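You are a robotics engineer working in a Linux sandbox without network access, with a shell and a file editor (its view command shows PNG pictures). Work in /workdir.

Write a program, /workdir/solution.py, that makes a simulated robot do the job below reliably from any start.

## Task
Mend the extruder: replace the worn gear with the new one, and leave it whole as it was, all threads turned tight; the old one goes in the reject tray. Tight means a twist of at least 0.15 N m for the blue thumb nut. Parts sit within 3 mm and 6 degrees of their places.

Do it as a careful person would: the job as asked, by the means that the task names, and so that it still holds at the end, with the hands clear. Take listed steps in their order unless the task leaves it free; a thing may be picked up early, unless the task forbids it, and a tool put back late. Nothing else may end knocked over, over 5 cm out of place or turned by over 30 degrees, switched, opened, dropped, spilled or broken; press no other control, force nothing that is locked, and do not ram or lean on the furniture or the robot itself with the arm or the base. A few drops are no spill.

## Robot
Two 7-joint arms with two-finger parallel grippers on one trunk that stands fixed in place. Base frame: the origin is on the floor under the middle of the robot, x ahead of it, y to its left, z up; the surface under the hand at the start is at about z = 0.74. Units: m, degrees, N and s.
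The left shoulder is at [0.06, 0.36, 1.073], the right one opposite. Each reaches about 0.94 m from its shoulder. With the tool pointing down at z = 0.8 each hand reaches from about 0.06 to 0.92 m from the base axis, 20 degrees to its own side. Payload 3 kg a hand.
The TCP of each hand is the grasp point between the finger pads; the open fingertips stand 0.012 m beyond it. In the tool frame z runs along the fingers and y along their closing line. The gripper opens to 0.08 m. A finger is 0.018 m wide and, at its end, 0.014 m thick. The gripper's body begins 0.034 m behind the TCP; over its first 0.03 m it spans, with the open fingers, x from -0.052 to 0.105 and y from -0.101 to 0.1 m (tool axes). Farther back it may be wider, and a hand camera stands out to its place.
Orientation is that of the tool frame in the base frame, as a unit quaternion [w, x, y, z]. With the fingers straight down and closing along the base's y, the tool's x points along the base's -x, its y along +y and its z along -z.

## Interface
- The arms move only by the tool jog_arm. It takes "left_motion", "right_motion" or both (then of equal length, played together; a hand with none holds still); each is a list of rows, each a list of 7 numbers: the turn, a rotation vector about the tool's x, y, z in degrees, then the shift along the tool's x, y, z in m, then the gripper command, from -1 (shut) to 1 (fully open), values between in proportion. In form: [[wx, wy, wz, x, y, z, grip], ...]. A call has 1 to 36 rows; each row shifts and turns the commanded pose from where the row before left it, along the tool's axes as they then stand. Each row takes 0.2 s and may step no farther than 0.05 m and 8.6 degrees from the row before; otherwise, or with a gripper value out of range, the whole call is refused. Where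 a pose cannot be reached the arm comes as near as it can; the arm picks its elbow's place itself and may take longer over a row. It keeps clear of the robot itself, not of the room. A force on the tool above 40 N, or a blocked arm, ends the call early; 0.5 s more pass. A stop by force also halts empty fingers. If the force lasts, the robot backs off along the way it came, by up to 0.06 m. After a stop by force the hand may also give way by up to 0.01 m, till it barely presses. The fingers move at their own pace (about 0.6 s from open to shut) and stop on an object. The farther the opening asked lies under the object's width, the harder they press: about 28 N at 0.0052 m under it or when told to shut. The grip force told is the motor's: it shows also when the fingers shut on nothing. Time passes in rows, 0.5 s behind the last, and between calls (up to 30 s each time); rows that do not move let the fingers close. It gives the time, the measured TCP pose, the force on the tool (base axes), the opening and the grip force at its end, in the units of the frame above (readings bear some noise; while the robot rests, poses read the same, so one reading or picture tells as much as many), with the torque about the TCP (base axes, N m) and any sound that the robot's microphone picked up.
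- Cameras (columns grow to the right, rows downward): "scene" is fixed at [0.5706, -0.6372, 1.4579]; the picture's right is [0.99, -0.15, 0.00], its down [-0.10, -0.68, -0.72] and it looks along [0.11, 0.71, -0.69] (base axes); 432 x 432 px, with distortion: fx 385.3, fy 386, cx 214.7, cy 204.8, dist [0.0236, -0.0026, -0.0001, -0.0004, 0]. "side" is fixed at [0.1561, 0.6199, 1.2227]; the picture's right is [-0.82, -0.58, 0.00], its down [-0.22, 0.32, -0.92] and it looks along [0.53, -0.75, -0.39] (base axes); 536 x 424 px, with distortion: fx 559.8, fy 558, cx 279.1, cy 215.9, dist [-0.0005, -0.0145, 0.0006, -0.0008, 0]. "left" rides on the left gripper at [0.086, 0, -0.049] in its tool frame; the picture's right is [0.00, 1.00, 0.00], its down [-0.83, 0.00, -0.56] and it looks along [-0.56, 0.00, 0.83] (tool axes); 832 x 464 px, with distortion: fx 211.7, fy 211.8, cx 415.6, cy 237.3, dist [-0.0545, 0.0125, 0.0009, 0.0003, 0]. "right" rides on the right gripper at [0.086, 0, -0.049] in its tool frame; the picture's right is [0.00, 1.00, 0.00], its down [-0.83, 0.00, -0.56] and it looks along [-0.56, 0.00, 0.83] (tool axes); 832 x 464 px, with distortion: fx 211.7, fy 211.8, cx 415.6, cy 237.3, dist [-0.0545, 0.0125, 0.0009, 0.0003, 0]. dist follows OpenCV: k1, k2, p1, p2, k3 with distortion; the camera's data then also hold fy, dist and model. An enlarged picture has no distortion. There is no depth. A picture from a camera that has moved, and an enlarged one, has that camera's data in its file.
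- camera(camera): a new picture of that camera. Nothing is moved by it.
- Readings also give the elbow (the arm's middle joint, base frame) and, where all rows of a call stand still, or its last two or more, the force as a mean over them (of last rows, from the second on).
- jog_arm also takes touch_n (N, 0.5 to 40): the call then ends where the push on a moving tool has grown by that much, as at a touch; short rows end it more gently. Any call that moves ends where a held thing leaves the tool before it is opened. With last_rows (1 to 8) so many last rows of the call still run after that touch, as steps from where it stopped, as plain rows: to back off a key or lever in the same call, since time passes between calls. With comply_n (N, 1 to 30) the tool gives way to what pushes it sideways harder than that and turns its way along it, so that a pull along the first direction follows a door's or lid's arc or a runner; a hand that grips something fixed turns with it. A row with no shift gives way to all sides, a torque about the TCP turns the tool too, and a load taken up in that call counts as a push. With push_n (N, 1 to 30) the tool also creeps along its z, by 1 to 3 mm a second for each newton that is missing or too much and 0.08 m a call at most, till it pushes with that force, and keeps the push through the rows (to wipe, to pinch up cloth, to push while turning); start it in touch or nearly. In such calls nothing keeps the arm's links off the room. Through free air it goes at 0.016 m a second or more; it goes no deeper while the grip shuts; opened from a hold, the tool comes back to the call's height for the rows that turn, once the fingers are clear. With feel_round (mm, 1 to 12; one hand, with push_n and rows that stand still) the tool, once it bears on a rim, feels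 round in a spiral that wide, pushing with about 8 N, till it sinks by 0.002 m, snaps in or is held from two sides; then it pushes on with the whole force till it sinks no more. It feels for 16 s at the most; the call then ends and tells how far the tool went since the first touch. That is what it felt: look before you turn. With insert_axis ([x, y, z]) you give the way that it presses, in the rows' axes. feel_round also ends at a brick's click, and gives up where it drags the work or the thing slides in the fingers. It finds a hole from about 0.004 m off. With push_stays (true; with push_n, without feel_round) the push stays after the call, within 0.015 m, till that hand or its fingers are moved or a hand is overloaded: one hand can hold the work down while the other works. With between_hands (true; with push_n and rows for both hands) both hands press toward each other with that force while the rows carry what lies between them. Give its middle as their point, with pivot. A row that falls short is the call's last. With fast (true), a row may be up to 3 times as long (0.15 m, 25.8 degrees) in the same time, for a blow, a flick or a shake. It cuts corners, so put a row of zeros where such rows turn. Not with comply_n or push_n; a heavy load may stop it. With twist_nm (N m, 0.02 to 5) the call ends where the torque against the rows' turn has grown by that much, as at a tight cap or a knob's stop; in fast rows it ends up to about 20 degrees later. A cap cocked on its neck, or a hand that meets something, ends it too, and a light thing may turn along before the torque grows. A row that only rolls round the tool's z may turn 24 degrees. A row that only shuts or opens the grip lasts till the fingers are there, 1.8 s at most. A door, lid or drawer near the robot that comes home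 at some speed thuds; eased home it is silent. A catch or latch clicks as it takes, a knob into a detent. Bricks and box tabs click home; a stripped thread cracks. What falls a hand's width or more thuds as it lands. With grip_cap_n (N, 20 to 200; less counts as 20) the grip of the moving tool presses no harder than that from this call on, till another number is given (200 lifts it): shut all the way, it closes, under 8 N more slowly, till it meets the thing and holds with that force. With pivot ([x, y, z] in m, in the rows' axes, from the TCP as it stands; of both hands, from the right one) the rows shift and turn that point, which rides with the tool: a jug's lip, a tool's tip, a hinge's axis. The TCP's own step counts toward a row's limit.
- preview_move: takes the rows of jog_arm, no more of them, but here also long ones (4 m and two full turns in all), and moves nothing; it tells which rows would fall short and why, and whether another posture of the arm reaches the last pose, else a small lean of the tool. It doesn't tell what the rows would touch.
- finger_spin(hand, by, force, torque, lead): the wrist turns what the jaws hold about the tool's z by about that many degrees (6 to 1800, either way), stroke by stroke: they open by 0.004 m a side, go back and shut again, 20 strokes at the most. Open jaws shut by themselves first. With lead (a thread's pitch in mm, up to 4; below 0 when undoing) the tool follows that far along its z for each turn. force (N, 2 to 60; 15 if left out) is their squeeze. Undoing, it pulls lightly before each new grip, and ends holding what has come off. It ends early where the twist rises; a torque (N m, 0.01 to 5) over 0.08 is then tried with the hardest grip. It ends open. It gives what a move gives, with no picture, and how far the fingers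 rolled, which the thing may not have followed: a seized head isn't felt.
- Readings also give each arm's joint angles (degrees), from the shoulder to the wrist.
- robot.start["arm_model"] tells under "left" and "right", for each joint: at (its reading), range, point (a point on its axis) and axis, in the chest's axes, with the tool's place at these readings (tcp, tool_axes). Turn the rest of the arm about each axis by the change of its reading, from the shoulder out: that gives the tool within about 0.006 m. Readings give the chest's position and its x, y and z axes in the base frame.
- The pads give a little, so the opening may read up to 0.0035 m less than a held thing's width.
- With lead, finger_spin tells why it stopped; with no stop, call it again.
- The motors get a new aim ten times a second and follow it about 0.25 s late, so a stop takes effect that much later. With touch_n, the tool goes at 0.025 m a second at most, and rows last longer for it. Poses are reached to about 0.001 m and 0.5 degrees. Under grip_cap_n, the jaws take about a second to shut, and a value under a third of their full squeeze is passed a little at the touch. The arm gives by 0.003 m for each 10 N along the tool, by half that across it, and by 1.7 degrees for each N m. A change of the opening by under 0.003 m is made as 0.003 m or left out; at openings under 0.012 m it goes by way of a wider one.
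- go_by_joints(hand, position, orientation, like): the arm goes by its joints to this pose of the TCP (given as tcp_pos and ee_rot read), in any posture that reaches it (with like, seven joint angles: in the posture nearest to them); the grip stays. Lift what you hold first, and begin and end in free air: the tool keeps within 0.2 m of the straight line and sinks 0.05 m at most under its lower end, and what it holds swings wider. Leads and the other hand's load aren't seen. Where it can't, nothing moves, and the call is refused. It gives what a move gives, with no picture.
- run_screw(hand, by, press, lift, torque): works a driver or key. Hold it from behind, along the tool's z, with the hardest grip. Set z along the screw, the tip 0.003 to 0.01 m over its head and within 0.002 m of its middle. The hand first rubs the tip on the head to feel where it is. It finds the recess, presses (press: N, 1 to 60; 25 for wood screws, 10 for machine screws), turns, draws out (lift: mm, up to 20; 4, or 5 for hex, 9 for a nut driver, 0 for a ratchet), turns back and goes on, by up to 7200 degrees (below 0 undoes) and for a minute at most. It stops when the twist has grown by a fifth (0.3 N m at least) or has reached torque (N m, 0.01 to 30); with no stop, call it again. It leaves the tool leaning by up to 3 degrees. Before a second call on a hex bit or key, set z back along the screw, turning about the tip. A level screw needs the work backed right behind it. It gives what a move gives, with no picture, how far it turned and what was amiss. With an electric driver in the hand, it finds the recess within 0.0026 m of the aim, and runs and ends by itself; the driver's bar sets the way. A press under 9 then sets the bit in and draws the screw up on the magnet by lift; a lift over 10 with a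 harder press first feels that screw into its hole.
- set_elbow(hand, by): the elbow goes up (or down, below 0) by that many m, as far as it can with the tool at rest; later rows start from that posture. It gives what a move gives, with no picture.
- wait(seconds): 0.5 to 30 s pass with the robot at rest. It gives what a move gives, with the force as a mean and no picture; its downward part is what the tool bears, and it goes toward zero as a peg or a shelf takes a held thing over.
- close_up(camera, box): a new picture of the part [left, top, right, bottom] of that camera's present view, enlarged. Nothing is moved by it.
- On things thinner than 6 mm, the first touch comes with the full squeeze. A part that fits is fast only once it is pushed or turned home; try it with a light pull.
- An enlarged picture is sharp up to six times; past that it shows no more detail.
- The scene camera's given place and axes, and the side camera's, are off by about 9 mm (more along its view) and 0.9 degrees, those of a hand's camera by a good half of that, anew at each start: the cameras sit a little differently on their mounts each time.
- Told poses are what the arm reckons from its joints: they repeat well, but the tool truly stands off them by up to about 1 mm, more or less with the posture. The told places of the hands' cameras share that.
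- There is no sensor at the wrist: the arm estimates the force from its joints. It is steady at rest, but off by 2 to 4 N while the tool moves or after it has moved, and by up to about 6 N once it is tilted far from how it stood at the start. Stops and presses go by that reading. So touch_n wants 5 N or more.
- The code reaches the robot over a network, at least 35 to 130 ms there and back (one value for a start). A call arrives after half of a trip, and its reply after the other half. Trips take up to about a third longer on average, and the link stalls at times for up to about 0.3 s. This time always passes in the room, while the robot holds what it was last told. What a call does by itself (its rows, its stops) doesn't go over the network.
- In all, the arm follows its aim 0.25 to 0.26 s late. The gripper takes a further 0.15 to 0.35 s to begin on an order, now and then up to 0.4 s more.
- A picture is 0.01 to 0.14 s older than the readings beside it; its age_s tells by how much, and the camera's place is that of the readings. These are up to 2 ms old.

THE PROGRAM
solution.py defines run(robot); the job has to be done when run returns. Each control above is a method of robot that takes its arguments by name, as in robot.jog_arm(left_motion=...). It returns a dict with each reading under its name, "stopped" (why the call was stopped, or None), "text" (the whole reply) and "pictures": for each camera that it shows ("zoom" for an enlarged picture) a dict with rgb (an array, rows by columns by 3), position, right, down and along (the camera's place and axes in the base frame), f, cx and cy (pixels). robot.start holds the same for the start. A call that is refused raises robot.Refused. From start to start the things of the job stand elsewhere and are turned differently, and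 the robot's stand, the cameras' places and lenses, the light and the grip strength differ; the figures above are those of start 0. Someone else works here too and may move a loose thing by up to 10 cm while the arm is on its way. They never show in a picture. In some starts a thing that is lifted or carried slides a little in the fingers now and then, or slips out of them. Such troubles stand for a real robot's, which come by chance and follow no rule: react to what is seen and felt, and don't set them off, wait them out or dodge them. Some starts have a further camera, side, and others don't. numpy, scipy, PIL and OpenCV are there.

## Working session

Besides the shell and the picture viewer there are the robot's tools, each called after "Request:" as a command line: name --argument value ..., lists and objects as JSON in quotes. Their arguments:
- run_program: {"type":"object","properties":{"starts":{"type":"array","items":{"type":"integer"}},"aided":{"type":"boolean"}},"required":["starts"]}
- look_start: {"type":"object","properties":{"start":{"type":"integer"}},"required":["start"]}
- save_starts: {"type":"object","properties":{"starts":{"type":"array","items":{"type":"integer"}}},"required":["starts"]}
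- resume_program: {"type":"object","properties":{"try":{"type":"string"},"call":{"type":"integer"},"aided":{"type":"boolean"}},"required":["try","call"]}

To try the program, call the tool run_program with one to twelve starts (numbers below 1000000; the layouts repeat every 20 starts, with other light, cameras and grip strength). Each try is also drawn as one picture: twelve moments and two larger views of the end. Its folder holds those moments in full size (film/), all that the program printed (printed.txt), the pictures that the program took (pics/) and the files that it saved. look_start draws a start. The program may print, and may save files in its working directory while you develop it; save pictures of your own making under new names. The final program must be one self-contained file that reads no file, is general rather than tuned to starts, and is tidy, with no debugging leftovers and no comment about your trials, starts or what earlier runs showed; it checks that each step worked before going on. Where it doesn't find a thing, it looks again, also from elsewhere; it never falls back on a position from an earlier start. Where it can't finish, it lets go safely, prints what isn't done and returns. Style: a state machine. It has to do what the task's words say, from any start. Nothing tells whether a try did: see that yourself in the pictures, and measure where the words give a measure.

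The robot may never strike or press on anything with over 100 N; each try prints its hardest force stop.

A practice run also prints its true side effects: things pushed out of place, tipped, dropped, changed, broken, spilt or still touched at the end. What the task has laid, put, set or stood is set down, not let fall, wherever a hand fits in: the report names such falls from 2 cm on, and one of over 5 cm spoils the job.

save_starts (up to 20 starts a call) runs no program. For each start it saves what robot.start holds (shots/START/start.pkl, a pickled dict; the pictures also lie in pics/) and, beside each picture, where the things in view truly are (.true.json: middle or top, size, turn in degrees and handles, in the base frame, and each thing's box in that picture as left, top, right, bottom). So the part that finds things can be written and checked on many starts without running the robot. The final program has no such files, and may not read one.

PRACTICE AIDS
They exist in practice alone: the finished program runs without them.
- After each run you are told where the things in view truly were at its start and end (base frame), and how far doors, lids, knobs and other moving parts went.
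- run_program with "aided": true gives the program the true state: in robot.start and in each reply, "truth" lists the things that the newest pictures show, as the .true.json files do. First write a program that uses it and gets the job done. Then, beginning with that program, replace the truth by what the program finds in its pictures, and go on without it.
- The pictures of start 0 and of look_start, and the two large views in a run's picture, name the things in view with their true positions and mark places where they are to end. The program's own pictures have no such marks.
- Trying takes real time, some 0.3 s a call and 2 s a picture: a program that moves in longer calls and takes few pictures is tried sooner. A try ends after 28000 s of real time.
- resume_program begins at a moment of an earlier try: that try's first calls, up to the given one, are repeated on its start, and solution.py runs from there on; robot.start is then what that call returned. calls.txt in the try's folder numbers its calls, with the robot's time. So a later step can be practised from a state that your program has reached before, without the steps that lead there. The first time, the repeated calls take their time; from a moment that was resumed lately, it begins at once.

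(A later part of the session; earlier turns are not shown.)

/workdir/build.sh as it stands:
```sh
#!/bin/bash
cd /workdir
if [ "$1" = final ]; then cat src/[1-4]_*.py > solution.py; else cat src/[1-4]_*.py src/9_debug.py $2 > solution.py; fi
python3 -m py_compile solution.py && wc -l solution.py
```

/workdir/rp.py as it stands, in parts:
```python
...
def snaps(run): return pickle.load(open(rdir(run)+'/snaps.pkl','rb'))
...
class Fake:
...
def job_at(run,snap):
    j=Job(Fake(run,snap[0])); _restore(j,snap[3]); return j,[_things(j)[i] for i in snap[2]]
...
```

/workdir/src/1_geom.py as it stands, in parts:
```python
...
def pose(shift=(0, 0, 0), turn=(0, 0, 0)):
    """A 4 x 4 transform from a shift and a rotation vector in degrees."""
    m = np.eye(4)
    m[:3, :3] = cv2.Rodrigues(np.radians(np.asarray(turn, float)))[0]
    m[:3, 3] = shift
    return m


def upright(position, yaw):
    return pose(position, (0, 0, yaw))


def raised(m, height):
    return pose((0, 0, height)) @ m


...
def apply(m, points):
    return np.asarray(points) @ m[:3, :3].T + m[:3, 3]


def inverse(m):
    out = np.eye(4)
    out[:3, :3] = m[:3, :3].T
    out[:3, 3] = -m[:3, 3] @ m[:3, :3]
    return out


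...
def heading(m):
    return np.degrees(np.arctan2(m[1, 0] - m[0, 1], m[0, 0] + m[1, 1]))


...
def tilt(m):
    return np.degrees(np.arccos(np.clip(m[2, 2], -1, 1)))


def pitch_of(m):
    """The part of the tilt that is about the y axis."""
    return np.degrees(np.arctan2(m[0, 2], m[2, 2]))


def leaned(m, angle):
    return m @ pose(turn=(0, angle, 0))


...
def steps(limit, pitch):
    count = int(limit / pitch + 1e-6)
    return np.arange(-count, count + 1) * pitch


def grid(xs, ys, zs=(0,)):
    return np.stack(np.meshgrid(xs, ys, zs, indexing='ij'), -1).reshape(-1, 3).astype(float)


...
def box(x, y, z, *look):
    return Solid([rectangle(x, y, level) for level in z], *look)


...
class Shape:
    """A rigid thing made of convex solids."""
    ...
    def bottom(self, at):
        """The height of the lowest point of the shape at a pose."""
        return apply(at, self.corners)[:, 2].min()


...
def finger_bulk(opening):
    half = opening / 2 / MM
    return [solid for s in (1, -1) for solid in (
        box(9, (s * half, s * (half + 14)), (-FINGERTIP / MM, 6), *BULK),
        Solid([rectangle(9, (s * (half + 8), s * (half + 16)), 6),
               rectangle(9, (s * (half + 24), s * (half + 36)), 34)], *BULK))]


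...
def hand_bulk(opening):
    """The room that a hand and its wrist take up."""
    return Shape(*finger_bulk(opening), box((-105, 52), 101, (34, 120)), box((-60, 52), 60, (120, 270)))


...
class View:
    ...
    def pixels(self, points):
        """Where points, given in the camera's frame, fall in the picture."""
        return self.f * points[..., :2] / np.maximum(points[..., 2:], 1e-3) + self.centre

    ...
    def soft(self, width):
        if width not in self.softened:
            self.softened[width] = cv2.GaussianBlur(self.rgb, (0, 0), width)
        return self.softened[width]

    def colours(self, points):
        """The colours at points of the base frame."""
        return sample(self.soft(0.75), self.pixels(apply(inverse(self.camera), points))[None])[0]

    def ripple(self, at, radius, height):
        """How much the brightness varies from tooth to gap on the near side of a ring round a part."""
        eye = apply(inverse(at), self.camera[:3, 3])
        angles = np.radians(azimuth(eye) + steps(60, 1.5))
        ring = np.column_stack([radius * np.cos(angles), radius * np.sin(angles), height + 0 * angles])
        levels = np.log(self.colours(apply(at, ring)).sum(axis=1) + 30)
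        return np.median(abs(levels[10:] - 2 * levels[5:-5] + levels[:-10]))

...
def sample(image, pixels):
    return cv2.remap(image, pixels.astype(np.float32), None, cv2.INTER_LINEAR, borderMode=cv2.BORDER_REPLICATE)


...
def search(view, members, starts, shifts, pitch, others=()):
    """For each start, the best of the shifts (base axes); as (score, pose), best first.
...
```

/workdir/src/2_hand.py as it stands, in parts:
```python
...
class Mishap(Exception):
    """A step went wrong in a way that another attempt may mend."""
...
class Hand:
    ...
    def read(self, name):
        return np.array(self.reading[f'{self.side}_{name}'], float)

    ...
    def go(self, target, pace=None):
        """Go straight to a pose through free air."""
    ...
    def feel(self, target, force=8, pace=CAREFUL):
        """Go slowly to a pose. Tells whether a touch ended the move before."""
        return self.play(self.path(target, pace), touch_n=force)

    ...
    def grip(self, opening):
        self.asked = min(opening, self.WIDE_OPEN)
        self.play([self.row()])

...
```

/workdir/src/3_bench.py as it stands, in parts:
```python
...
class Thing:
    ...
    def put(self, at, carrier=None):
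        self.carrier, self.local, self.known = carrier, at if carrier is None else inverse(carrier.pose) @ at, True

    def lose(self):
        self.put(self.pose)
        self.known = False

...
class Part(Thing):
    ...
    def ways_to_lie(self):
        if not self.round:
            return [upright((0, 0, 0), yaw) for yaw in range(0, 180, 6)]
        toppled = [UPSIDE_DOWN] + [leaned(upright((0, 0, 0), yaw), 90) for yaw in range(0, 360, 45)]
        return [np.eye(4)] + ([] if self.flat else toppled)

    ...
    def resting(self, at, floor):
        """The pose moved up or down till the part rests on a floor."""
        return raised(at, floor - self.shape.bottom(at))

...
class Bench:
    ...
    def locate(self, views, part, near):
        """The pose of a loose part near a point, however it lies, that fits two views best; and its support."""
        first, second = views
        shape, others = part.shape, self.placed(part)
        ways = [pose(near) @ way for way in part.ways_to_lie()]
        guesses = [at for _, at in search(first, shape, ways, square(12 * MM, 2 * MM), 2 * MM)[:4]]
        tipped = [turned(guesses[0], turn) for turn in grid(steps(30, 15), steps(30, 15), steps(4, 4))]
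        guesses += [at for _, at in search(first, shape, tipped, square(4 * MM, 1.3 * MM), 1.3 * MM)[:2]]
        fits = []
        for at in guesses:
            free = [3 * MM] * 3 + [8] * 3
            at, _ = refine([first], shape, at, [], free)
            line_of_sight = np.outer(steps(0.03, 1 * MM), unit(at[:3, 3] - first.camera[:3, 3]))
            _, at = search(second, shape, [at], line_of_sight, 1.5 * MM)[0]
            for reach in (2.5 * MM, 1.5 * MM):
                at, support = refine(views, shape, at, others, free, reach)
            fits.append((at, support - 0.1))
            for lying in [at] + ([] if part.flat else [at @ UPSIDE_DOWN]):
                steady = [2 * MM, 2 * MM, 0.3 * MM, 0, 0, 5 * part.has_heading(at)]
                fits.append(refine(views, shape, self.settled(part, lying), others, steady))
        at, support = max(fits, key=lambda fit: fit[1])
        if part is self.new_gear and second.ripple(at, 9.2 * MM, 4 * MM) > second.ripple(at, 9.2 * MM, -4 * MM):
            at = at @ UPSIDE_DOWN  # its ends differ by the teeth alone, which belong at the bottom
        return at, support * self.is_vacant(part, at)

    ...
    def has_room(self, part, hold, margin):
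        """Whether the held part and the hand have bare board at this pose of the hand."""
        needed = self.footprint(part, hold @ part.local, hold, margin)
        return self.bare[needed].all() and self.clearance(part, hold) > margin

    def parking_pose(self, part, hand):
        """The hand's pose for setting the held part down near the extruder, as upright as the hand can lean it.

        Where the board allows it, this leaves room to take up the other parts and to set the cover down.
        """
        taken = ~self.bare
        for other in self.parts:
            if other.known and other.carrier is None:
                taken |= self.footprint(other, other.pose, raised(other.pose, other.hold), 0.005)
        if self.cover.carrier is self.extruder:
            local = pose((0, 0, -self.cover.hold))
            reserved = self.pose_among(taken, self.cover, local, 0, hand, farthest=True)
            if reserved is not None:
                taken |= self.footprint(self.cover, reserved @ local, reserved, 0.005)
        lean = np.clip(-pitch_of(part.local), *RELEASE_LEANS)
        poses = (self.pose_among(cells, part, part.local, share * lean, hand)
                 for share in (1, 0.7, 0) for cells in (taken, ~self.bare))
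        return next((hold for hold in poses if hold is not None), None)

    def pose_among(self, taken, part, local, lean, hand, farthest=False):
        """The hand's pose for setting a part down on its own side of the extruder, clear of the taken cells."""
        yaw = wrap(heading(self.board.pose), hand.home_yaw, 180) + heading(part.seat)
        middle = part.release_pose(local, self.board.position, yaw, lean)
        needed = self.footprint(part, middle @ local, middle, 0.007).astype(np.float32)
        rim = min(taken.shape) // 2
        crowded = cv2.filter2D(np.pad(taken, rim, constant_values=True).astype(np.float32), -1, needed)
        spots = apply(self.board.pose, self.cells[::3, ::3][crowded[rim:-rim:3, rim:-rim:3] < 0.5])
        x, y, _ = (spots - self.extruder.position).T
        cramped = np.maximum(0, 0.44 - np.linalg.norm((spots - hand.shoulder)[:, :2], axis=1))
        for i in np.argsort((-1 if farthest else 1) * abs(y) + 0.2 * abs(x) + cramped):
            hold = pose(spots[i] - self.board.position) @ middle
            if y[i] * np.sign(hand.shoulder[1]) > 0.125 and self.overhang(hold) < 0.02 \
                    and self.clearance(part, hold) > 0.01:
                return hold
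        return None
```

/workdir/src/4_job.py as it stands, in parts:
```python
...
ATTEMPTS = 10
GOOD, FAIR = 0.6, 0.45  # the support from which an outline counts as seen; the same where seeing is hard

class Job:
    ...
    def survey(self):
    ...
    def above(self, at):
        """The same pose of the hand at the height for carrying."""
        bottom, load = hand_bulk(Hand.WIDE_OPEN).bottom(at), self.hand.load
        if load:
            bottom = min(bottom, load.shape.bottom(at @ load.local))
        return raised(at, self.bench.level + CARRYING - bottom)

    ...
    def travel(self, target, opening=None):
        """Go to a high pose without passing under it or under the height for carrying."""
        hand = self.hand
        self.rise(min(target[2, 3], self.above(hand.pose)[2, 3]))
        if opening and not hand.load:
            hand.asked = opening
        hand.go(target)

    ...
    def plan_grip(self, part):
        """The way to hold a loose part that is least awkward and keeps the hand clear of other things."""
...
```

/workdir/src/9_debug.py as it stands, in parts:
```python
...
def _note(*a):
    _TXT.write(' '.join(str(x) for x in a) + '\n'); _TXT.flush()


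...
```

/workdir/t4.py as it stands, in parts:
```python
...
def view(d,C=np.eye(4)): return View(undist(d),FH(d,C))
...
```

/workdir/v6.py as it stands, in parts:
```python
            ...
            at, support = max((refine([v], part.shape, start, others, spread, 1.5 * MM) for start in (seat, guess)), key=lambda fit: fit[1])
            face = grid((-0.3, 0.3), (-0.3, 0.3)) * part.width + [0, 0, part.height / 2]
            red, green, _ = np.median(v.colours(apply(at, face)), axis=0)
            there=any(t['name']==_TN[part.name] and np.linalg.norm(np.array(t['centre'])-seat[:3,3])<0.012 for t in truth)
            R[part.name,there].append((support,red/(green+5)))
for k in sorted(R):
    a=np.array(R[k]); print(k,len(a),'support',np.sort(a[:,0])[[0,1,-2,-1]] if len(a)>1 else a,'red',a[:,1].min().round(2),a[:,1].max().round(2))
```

View /workdir/my/a.png

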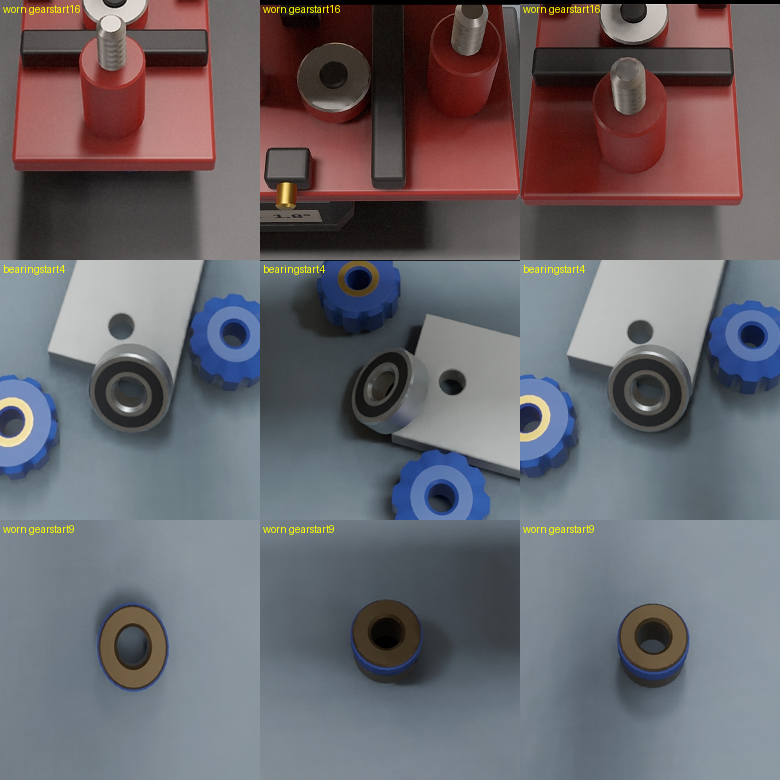

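```bash
cd /workdir && grep -B3 "see_on_pin True cover" runs/015_start21/log.txt | grep -A1 sup | cut -c1-150 | head -30; for r in runs/01[1-5]_*; do awk '/^     sup/{gsub(/[][]/,"",$2); a=b; b=$2} /see_on_pin True/{m=(a>b?a:b); if (m<0.86) print FILENAME, m, $4,$5}' $r/log.txt; done; python3 v3.py 2>&1 | cut -c1-100
```

```text
     sup [1.0]
     sup [1.0]
  > see_on_pin True cover err [-0.  -0.8  0.5] yaw -89.7/-90.0 tilt 0.2/0 at [0.585, 0.052, 0.83] seat [ 0.7 -0.2 -0. ]
--
     sup [0.63]
     sup [0.63]
  > see_on_pin True cover err [  22.7 -259.4   79.5] yaw -89.7/-90.0 tilt 0.0/0 at [0.562, 0.311, 0.752] seat [ 0.1 -0.3  0.9]
--
     sup [0.63]
     sup [0.63]
  > see_on_pin True cover err [  22.7 -259.6   79.1] yaw -89.7/-90.0 tilt 0.2/0 at [0.562, 0.311, 0.752] seat [ 0.1 -0.2  0.6]
--
     sup [0.62]
     sup [0.62]
  > see_on_pin True cover err [  22.6 -259.4   79.1] yaw -89.7/-90.0 tilt 0.3/0 at [0.562, 0.311, 0.752] seat [ 0.  -0.3  0.6]
--
     sup [0.63]
     sup [0.62]
  > see_on_pin True cover err [  22.6 -258.9   79.5] yaw -89.7/-90.0 tilt 0.0/0 at [0.562, 0.311, 0.752] seat [ 0.1 -0.2  1. ]
--
     sup [0.63]
     sup [0.63]
  > see_on_pin True cover err [  22.9 -258.9   79.6] yaw -89.7/-90.0 tilt 0.2/0 at [0.562, 0.311, 0.752] seat [ 0.1 -0.3  1.1]
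--
     sup [0.63]
     sup [0.63]
  > see_on_pin True cover err [  23.  -259.3   79.4] yaw -89.7/-90.0 tilt 0.0/0 at [0.562, 0.311, 0.752] seat [ 0.1 -0.3  0.9]
--
     sup [0.64]
     sup [0.64]
runs/014_start0/log.txt 0.82 worn gear
runs/015_start21/log.txt 0.63 cover err
runs/015_start21/log.txt 0.63 cover err
runs/015_start21/log.txt 0.62 cover err
runs/015_start21/log.txt 0.63 cover err
runs/015_start21/log.txt 0.63 cover err
runs/015_start21/log.txt 0.63 cover err
runs/015_start21/log.txt 0.64 cover err
runs/015_start21/log.txt 0.65 cover err
016_start0 0 s 0.74 [0.147, 0.016]
016_start0 0 s 0.90 [0.094, 0.021]
016_start0 0 s 0.80 [0.127, 0.027]
016_start16 90 s 0.76 [0.111, 0.043]
016_start16 90 s 0.92 [0.506, 0.098]
016_start16 90 s 0.76 [0.085, 0.581]
016_start4 90 s 0.87 [0.453, 0.082]
016_start4 90 s 0.98 [0.293, 0.1]
016_start4 90 s 0.84 [0.423, 0.085]
016_start6 180 s 0.87 [0.043, 0.04]
016_start6 180 s 0.86 [0.024, 0.222]
016_start6 180 s 0.88 [0.016, 0.063]
015_start18 spot elev 63 s 0.75 [0.048, 0.021]
015_start19 spot elev 58 s 0.85 [0.088, 0.011]
015_start19 see_loose elev 53 s 0.92 [0.083, 0.016]
015_start21 spot elev 60 s 0.86 [0.058, 0.013]
015_start24 spot elev 52 s 0.86 [0.079, 0.025]
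015_start24 see_loose elev 51 s 0.96 [0.061, 0.033]
015_start26 spot elev 63 s 0.78 [0.073, 0.017]
015_start26 see_loose elev 53 s 0.91 [0.179, 0.031]
015_start31 spot elev 58 s 0.83 [0.101, 0.022]
015_start31 see_loose elev 50 s 0.92 [0.118, 0.046]
015_start32 spot elev 56 s 0.86 [0.044, 0.013]
015_start32 see_loose elev 52 s 0.90 [0.185, 0.028]
015_start34 spot elev 71 s 0.70 [0.191, 0.044]
015_start34 see_loose elev 51 s 0.91 [0.133, 0.039]
015_start35 spot elev 53 s 0.84 [0.074, 0.024]
015_start35 see_loose elev 50 s 0.93 [0.198, 0.031]
015_start36 spot elev 61 s 0.85 [0.063, 0.034]
015_start36 see_loose elev 51 s 0.93 [0.107, 0.027]
015_start38 spot elev 62 s 0.81 [0.066, 0.013]
015_start38 see_loose elev 51 s 0.90 [0.07, 0.015]
015_start39 spot elev 57 s 0.83 [0.119, 0.021]
015_start39 see_loose elev 50 s 0.90 [0.076, 0.024]awk: fatal: cannot open file `runs/011_start1/log.txt' for reading: No such file or directory
awk: fatal: cannot open file `runs/011_start10/log.txt' for reading: No such file or directory
awk: fatal: cannot open file `runs/011_start11/log.txt' for reading: No such file or directory
awk: fatal: cannot open file `runs/011_start13/log.txt' for reading: No such file or directory
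awk: fatal: cannot open file `runs/011_start17/log.txt' for reading: No such file or directory
awk: fatal: cannot open file `runs/011_start2/log.txt' for reading: No such file or directory
awk: fatal: cannot open file `runs/011_start3/log.txt' for reading: No such file or directory
awk: fatal: cannot open file `runs/011_start4/log.txt' for reading: No such file or directory
awk: fatal: cannot open file `runs/011_start5/log.txt' for reading: No such file or directory
awk: fatal: cannot open file `runs/011_start6/log.txt' for reading: No such file or directory
awk: fatal: cannot open file `runs/011_start7/log.txt' for reading: No such file or directory
awk: fatal: cannot open file `runs/011_start9/log.txt' for reading: No such file or directory
```

```bash
cd /workdir && cat > ed.py <<'E'
import re
def sub(path, old, new, count=1):
    s=open(path).read()
    assert s.count(old)>=1, (path, old[:60])
    assert count!=1 or s.count(old)==1, ('many', old[:60])
    open(path,'w').write(s.replace(old,new))
def method(path, name, new):
    s=open(path).read()
    m=re.search(r'    def %s\(.*?(?=\n    def |\n    @|\n    # ---|\n\n\ndef |\n\n\nclass |\Z)'%name, s, re.S)
    assert m, name
    open(path,'w').write(s[:m.start()]+new.strip('\n')+('\n' if new.strip() else '')+s[m.end()+(0 if new.strip() else 1):])
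G,H,B,J,D=['/workdir/src/%s.py'%n for n in ('1_geom','2_hand','3_bench','4_job','9_debug')]
E
python3 - <<'E'
from ed import *
sub(J,'''        face = grid((-0.3, 0.3), (-0.3, 0.3)) * part.width + [0, 0, part.height / 2]
        red, green, _ = np.median(view.colours(apply(at, face)), axis=0)
        found = support > GOOD and red < 2 * green + 10  # not the bare red plate
        if found:
            part.put(at, bench.extruder)
        return found
''','''        if support > SURE:
            part.put(at, bench.extruder)
        return support > SURE
''')
sub(J,'''GOOD, FAIR = 0.6, 0.45  # the support from which an outline counts as seen; the same where seeing is hard''',
'''# The support from which an outline counts as seen: where seeing is hard, as a rule, and among look-alike edges.
FAIR, GOOD, SURE = 0.45, 0.6, 0.73''')
method(G,'colours','')
sub(G,'''        levels = np.log(self.colours(apply(at, ring)).sum(axis=1) + 30)
''','''        colours = sample(self.soft(0.75), self.pixels(apply(inverse(self.camera) @ at, ring))[None])[0]
        levels = np.log(colours.sum(axis=1) + 30)
''')
sub(B,'grid(steps(30, 15), steps(30, 15), steps(4, 4))','grid(steps(45, 15), steps(45, 15), steps(4, 4))')
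E
cat > src/x_drop3.py <<'E'


# ======== staged drops, followed by the program's own recovery
_rng = None
_done = set()
def _staged(inner, p_drop):
    def state(self):
        global _rng
        hand, part, bench = self.hand, self.hand.load, self.bench
        if _rng is None: _rng = np.random.default_rng(int(self.robot.start['left_tcp_pos'][0] * 1e4) + _SEED)
        key = (id(part), self.goal)
        if key in _done: return inner(self)
        _done.add(key)
        if _rng.random() > p_drop: return inner(self)
        side = np.sign(-hand.home_yaw); E = bench.extruder.position
        plain = _rng.random() < _PLAIN
        if plain:
            at = self.above(upright(E + [_rng.uniform(-0.03, 0.03), side * _rng.uniform(0.0, 0.22), 0], hand.home_yaw + heading(part.seat)))
            self.travel(at); lean = 0
        else:
            lean = _rng.uniform(60, 100) if part.round else _rng.uniform(0, 40)
            spot = E + [_rng.uniform(-0.07, 0.05), side * _rng.uniform(0.14, 0.28), 0]
            high = upright(spot + [0, 0, 0.25], hand.home_yaw)
            self.travel(high)
            at = leaned(high, -lean); hand.go(at)
            hand.feel(raised(at, bench.level + 0.03 - hand_bulk(0.08).bottom(at)))
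        hand.load = None; part.lose()
        hand.grip(part.width + 0.02)
        self.robot.wait(seconds=1.5)
        if not plain: hand.go(at); hand.go(high)
        _note('!! STAGED', part.name, 'lean', round(lean))
        print(f'drop {part.name[:9]} #{self.robot.n} lean {lean:.0f}')
        raise Mishap('.')
    return state
_SEED, _PLAIN = 3, 0.3
Job.park, Job.reject, Job.fit = _staged(Job.park, 0.5), _staged(Job.reject, 0.8), _staged(Job.fit, 0.3)
E
./build.sh x src/x_drop3.py && cat > smoke.py <<'E'
# replay the survey of a recorded run through the current code, as far as the calls agree
from rp import *
j=Job(Fake('015_start19',0))
try: j.survey()
except Diverged as e: print('diverged',e)
print(j.bench.extruder.position,j.bench.tray.known,j.bench.new_gear.known)
for name in ('park','pick_up','reject'):
    S=[s for s in snaps('015_start19') if s[1]==name]
    for s in S:
        j,_=job_at('015_start19',s); t=time.time(); p=j.part
        if name=='park': h=j.bench.parking_pose(p,j.hand); print(name,p.name,h[:3,3]-j.bench.extruder.position,heading(h),tilt(h),j.bench.has_room(p,h,0.003),'%.1fs'%(time.time()-t))
        if name=='pick_up':
            h=j.plan_grip(p); print(name,p.name,(h[:3,3]-p.position)*1e3,heading(h),tilt(h),'%.1fs'%(time.time()-t))
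            if p.round and not p.flat:
                keep=p.pose
                for way in p.ways_to_lie()[1:4]:
                    p.put(p.resting(pose(p.position)@way,j.bench.level)); t=time.time()
                    try: h=j.plan_grip(p); print('    tilt',round(tilt(p.pose)),(h[:3,3]-p.position)*1e3,round(heading(h)),round(pitch_of(pose(turn=(0,0,-heading(h)))@h)),'%.1fs'%(time.time()-t))
                    except Mishap as m: print('   ',m)
E
python3 smoke.py
```

```text
1794 solution.py
diverged 12 jog_arm
[0.64 0.15 0.75] True False
park feed wheel [-0.02  0.13  0.01] -74.7224898761005 0.0 True 0.2s
park thumb nut [-0.1   0.13  0.02] -89.7224898761005 0.0 True 0.1s
park thumb nut [-0.1   0.12  0.01] -89.7224898761005 0.0 True 0.2s
park cover [0.05 0.21 0.01] -89.7224898761005 0.0 True 0.2s
park bearing [-0.03  0.26  0.01] -89.7224898761005 0.0 True 0.2s
pick_up new gear [ 0.   0.  12.5] -90.0 0.0 0.1s
    tilt 180 [0.   0.   7.76] -60 -24 0.5s
    tilt 90 [0.   0.   5.03] 180 -12 0.1s
    tilt 90 [0.   0.   5.03] -135 -12 0.1s
pick_up bearing [0.  0.  9.5] -89.7224898761005 0.0 0.0s
pick_up cover [0. 0. 9.] -89.96440844470122 0.0 0.0s
pick_up thumb nut [0.  0.  7.5] -89.7224898761005 0.0 0.0s
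    tilt 180 [0.   0.   8.41] 0 -24 0.7s
    tilt 90 [0.  0.  1.1] 0 0 0.2s
    the thumb nut lies where the hand does not fit
pick_up thumb nut [0.  0.  7.5] 0.0 0.0 0.3s
    tilt 180 [0.   0.   8.41] 0 -24 0.6s
    tilt 90 [0.  0.  1.1] 0 0 0.2s
    the thumb nut lies where the hand does not fit
pick_up thumb nut [0.  0.  7.5] -89.7224898761005 0.0 0.0s
    tilt 180 [0.   0.   8.41] -90 -24 0.1s
    tilt 90 [0.   0.   3.72] 180 -24 0.1s
    tilt 90 [0.   0.   3.72] -135 -24 0.0s
pick_up feed wheel [0. 0. 6.] -74.7224898761005 0.0 0.0s
    tilt 180 [0.   0.   8.62] -120 -24 0.3s
    the feed wheel lies where the hand does not fit
    the feed wheel lies where the hand does not fit
```

```bash
cd /workdir && ls runs/016_start9 runs/016_start9/film | head -40; python3 - <<'E'
from PIL import Image
import glob
fs=sorted(glob.glob('/workdir/runs/016_start9/film/*'))
print(Image.open(fs[0]).size)
E
```

```text
runs/016_start9:
calls.pkl
calls.txt
film
film.png
log.txt
pics
printed.txt
snaps.pkl
solution.py

runs/016_start9/film:
00_0s.png
01_32s.png
02_52s.png
03_80s.png
04_108s.png
05_131s.png
06_170s.png
07_199s.png
08_251s.png
09_322s.png
10_380s.png
11_446s.png
(640, 400)
```

```bash
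cd /workdir && python3 - <<'E'
from PIL import Image
import glob
fs=sorted(glob.glob('/workdir/runs/016_start9/film/*'))
W=Image.new('RGB',(1280,800))
for k,i in enumerate((2,4,6,8)): W.paste(Image.open(fs[i]),(k%2*640,k//2*400))
W.save('my/a.png')
E
```

```text
(no output)
```

View /workdir/my/a.png

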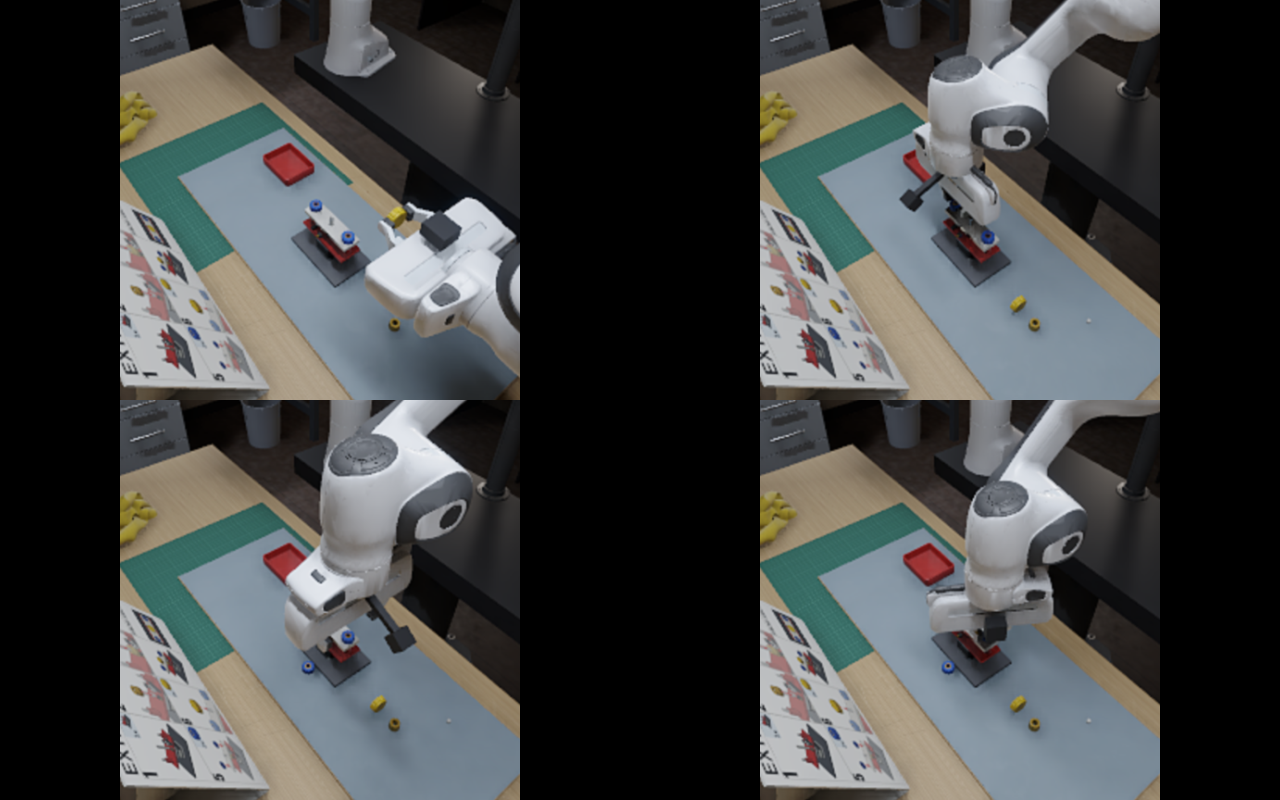

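```bash
cd /workdir && python3 - <<'E'
from ed import *
sub(G,'''    """The room that a hand and its wrist take up."""
    return Shape(*finger_bulk(opening), box((-105, 52), 101, (34, 120)), box((-60, 52), 60, (120, 270)))''',
'''    """The room that a hand, its camera and its wrist take up."""
    return Shape(*finger_bulk(opening), box(52, 101, (34, 120)), box((-105, -52), 28, (34, 120)),
                 box((-60, 52), 60, (120, 270)))''')
sub(B,'''        """The hand's pose for setting the held part down near the extruder, as upright as the hand can lean it.

        Where the board allows it, this leaves room to take up the other parts and to set the cover down.
        """''','''        """The hand's pose for setting the held part down, as upright as the hand can lean it.

        Where the board allows it, this leaves room to take up the other parts and to set the cover down. Parts go
        near the extruder; one that is held at a slant goes farther out, where the hand can lean either way.
        """''')
sub(B,'''self.pose_among(taken, self.cover, local, 0, hand, farthest=True)''','''self.pose_among(taken, self.cover, local, 0, hand, 0.37)''')
sub(B,'''        poses = (self.pose_among(cells, part, part.local, share * lean, hand)
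''','''        distance = 0.3 if tilt(part.local) > 15 else 0
        poses = (self.pose_among(cells, part, part.local, share * lean, hand, distance)
''')
sub(B,'''    def pose_among(self, taken, part, local, lean, hand, farthest=False):
        """The hand's pose for setting a part down on its own side of the extruder, clear of the taken cells."""''',
'''    def pose_among(self, taken, part, local, lean, hand, distance):
        """The pose for setting a part down clear of the taken cells, about so far to the hand's side of the extruder."""''')
sub(B,'''(-1 if farthest else 1) * abs(y) + 0.2''','''abs(abs(y) - distance) + 0.2''')
E
./build.sh x src/x_drop3.py; cat >> smoke.py <<'E'
print('--- releases')
for s in [s for s in snaps('015_start19') if s[1]=='park']:
    j,_=job_at('015_start19',s); p=j.part
    for pitch in (136,-156,46,-66,102,20) if p.round else (20,-20):
        p.local=pose((0,0,-0.005),(0,pitch,0)); t=time.time()
        h=j.bench.parking_pose(p,j.hand)
        print(p.name,pitch,None if h is None else (h[:3,3]-j.bench.extruder.position,round(pitch_of(pose(turn=(0,0,-heading(h)))@h)),'fall %.0f'%((p.shape.bottom(h@p.local)-j.bench.level)*1e3)),'%.1fs'%(time.time()-t))
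E
python3 smoke.py
```

```text
1797 solution.py
diverged 12 jog_arm
[0.64 0.15 0.75] True False
park feed wheel [0.   0.13 0.01] -74.7224898761005 0.0 True 0.4s
park thumb nut [-0.1   0.13  0.02] -89.7224898761005 0.0 True 0.2s
park thumb nut [-0.1   0.12  0.01] -89.7224898761005 0.0 True 0.3s
park cover [0.05 0.21 0.01] -89.7224898761005 0.0 True 0.2s
park bearing [-0.03  0.26  0.01] -89.7224898761005 0.0 True 0.2s
pick_up new gear [ 0.   0.  12.5] -90.0 0.0 0.1s
    tilt 180 [0.   0.   7.76] -90 -24 0.1s
    tilt 90 [0.   0.   6.04] 180 -24 0.2s
    tilt 90 [0.   0.   5.03] -135 -12 0.1s
pick_up bearing [0.  0.  9.5] -89.7224898761005 0.0 0.0s
pick_up cover [0. 0. 9.] -89.96440844470122 0.0 0.0s
pick_up thumb nut [0.  0.  7.5] -89.7224898761005 0.0 0.0s
    tilt 180 [0.   0.   8.41] -30 -24 0.5s
    tilt 90 [0.   0.   2.71] 180 -12 0.3s
    the thumb nut lies where the hand does not fit
pick_up thumb nut [0.  0.  7.5] 0.0 0.0 0.5s
    tilt 180 [0.   0.   8.41] -30 -24 0.7s
    tilt 90 [0.  0.  1.1] 0 0 0.5s
    the thumb nut lies where the hand does not fit
pick_up thumb nut [0.  0.  7.5] -89.7224898761005 0.0 0.1s
    tilt 180 [0.   0.   8.41] -90 -24 0.2s
    tilt 90 [0.   0.   3.72] 180 -24 0.2s
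    tilt 90 [0.   0.   2.71] -135 -12 0.1s
pick_up feed wheel [0. 0. 6.] -74.7224898761005 0.0 0.1s
    tilt 180 [0.   0.   8.62] -90 -24 0.2s
    the feed wheel lies where the hand does not fit
    tilt 90 [0.   0.   0.86] 45 44 0.2s
--- releases
feed wheel 136 (array([-0.06,  0.24,  0.03]), -34, 'fall 11') 0.4s
feed wheel -156 (array([-0.  ,  0.3 ,  0.02]), 44, 'fall -0') 0.5s
feed wheel 46 (array([-0.06,  0.24,  0.03]), -34, 'fall 18') 0.3s
feed wheel -66 (array([-0.03,  0.33,  0.01]), 44, 'fall 1') 0.8s
feed wheel 102 (array([-0.06,  0.23,  0.03]), -34, 'fall 11') 0.3s
feed wheel 20 (array([-0.03,  0.15,  0.01]), -20, 'fall 3') 0.3s
thumb nut 136 (array([0.06, 0.25, 0.03]), -34, 'fall 13') 0.4s
thumb nut -156 (array([0.  , 0.32, 0.02]), 44, 'fall -0') 0.7s
thumb nut 46 (array([0.06, 0.25, 0.03]), -34, 'fall 18') 0.3s
thumb nut -66 (array([0.  , 0.32, 0.01]), 44, 'fall 2') 0.7s
thumb nut 102 (array([0.06, 0.25, 0.03]), -34, 'fall 14') 0.3s
thumb nut 20 (array([0.06, 0.22, 0.01]), -20, 'fall 2') 0.4s
thumb nut 136 (array([0.06, 0.25, 0.03]), -34, 'fall 13') 0.4s
thumb nut -156 (array([0.  , 0.32, 0.02]), 44, 'fall -0') 0.9s
thumb nut 46 (array([0.06, 0.25, 0.03]), -34, 'fall 18') 0.4s
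thumb nut -66 (array([0.  , 0.32, 0.01]), 44, 'fall 2') 0.6s
thumb nut 102 (array([0.06, 0.25, 0.03]), -34, 'fall 14') 0.2s
thumb nut 20 (array([0.06, 0.22, 0.01]), -20, 'fall 3') 0.2s
cover 20 (array([0.02, 0.25, 0.01]), -20, 'fall 6') 0.2s
cover -20 (array([0.  , 0.3 , 0.01]), 20, 'fall 6') 0.2s
bearing 136 (array([-0.02,  0.25,  0.03]), -34, 'fall 15') 0.3s
bearing -156 (array([-0.02,  0.35,  0.01]), 44, 'fall -0') 0.2s
bearing 46 (array([-0.02,  0.25,  0.03]), -34, 'fall 21') 0.4s
bearing -66 (array([-0.09,  0.3 ,  0.01]), 31, 'fall 2') 4.7s
bearing 102 (array([-0.02,  0.25,  0.03]), -34, 'fall 15') 0.7s
bearing 20 (array([-0.1 ,  0.16,  0.01]), -20, 'fall 6') 0.3s
```

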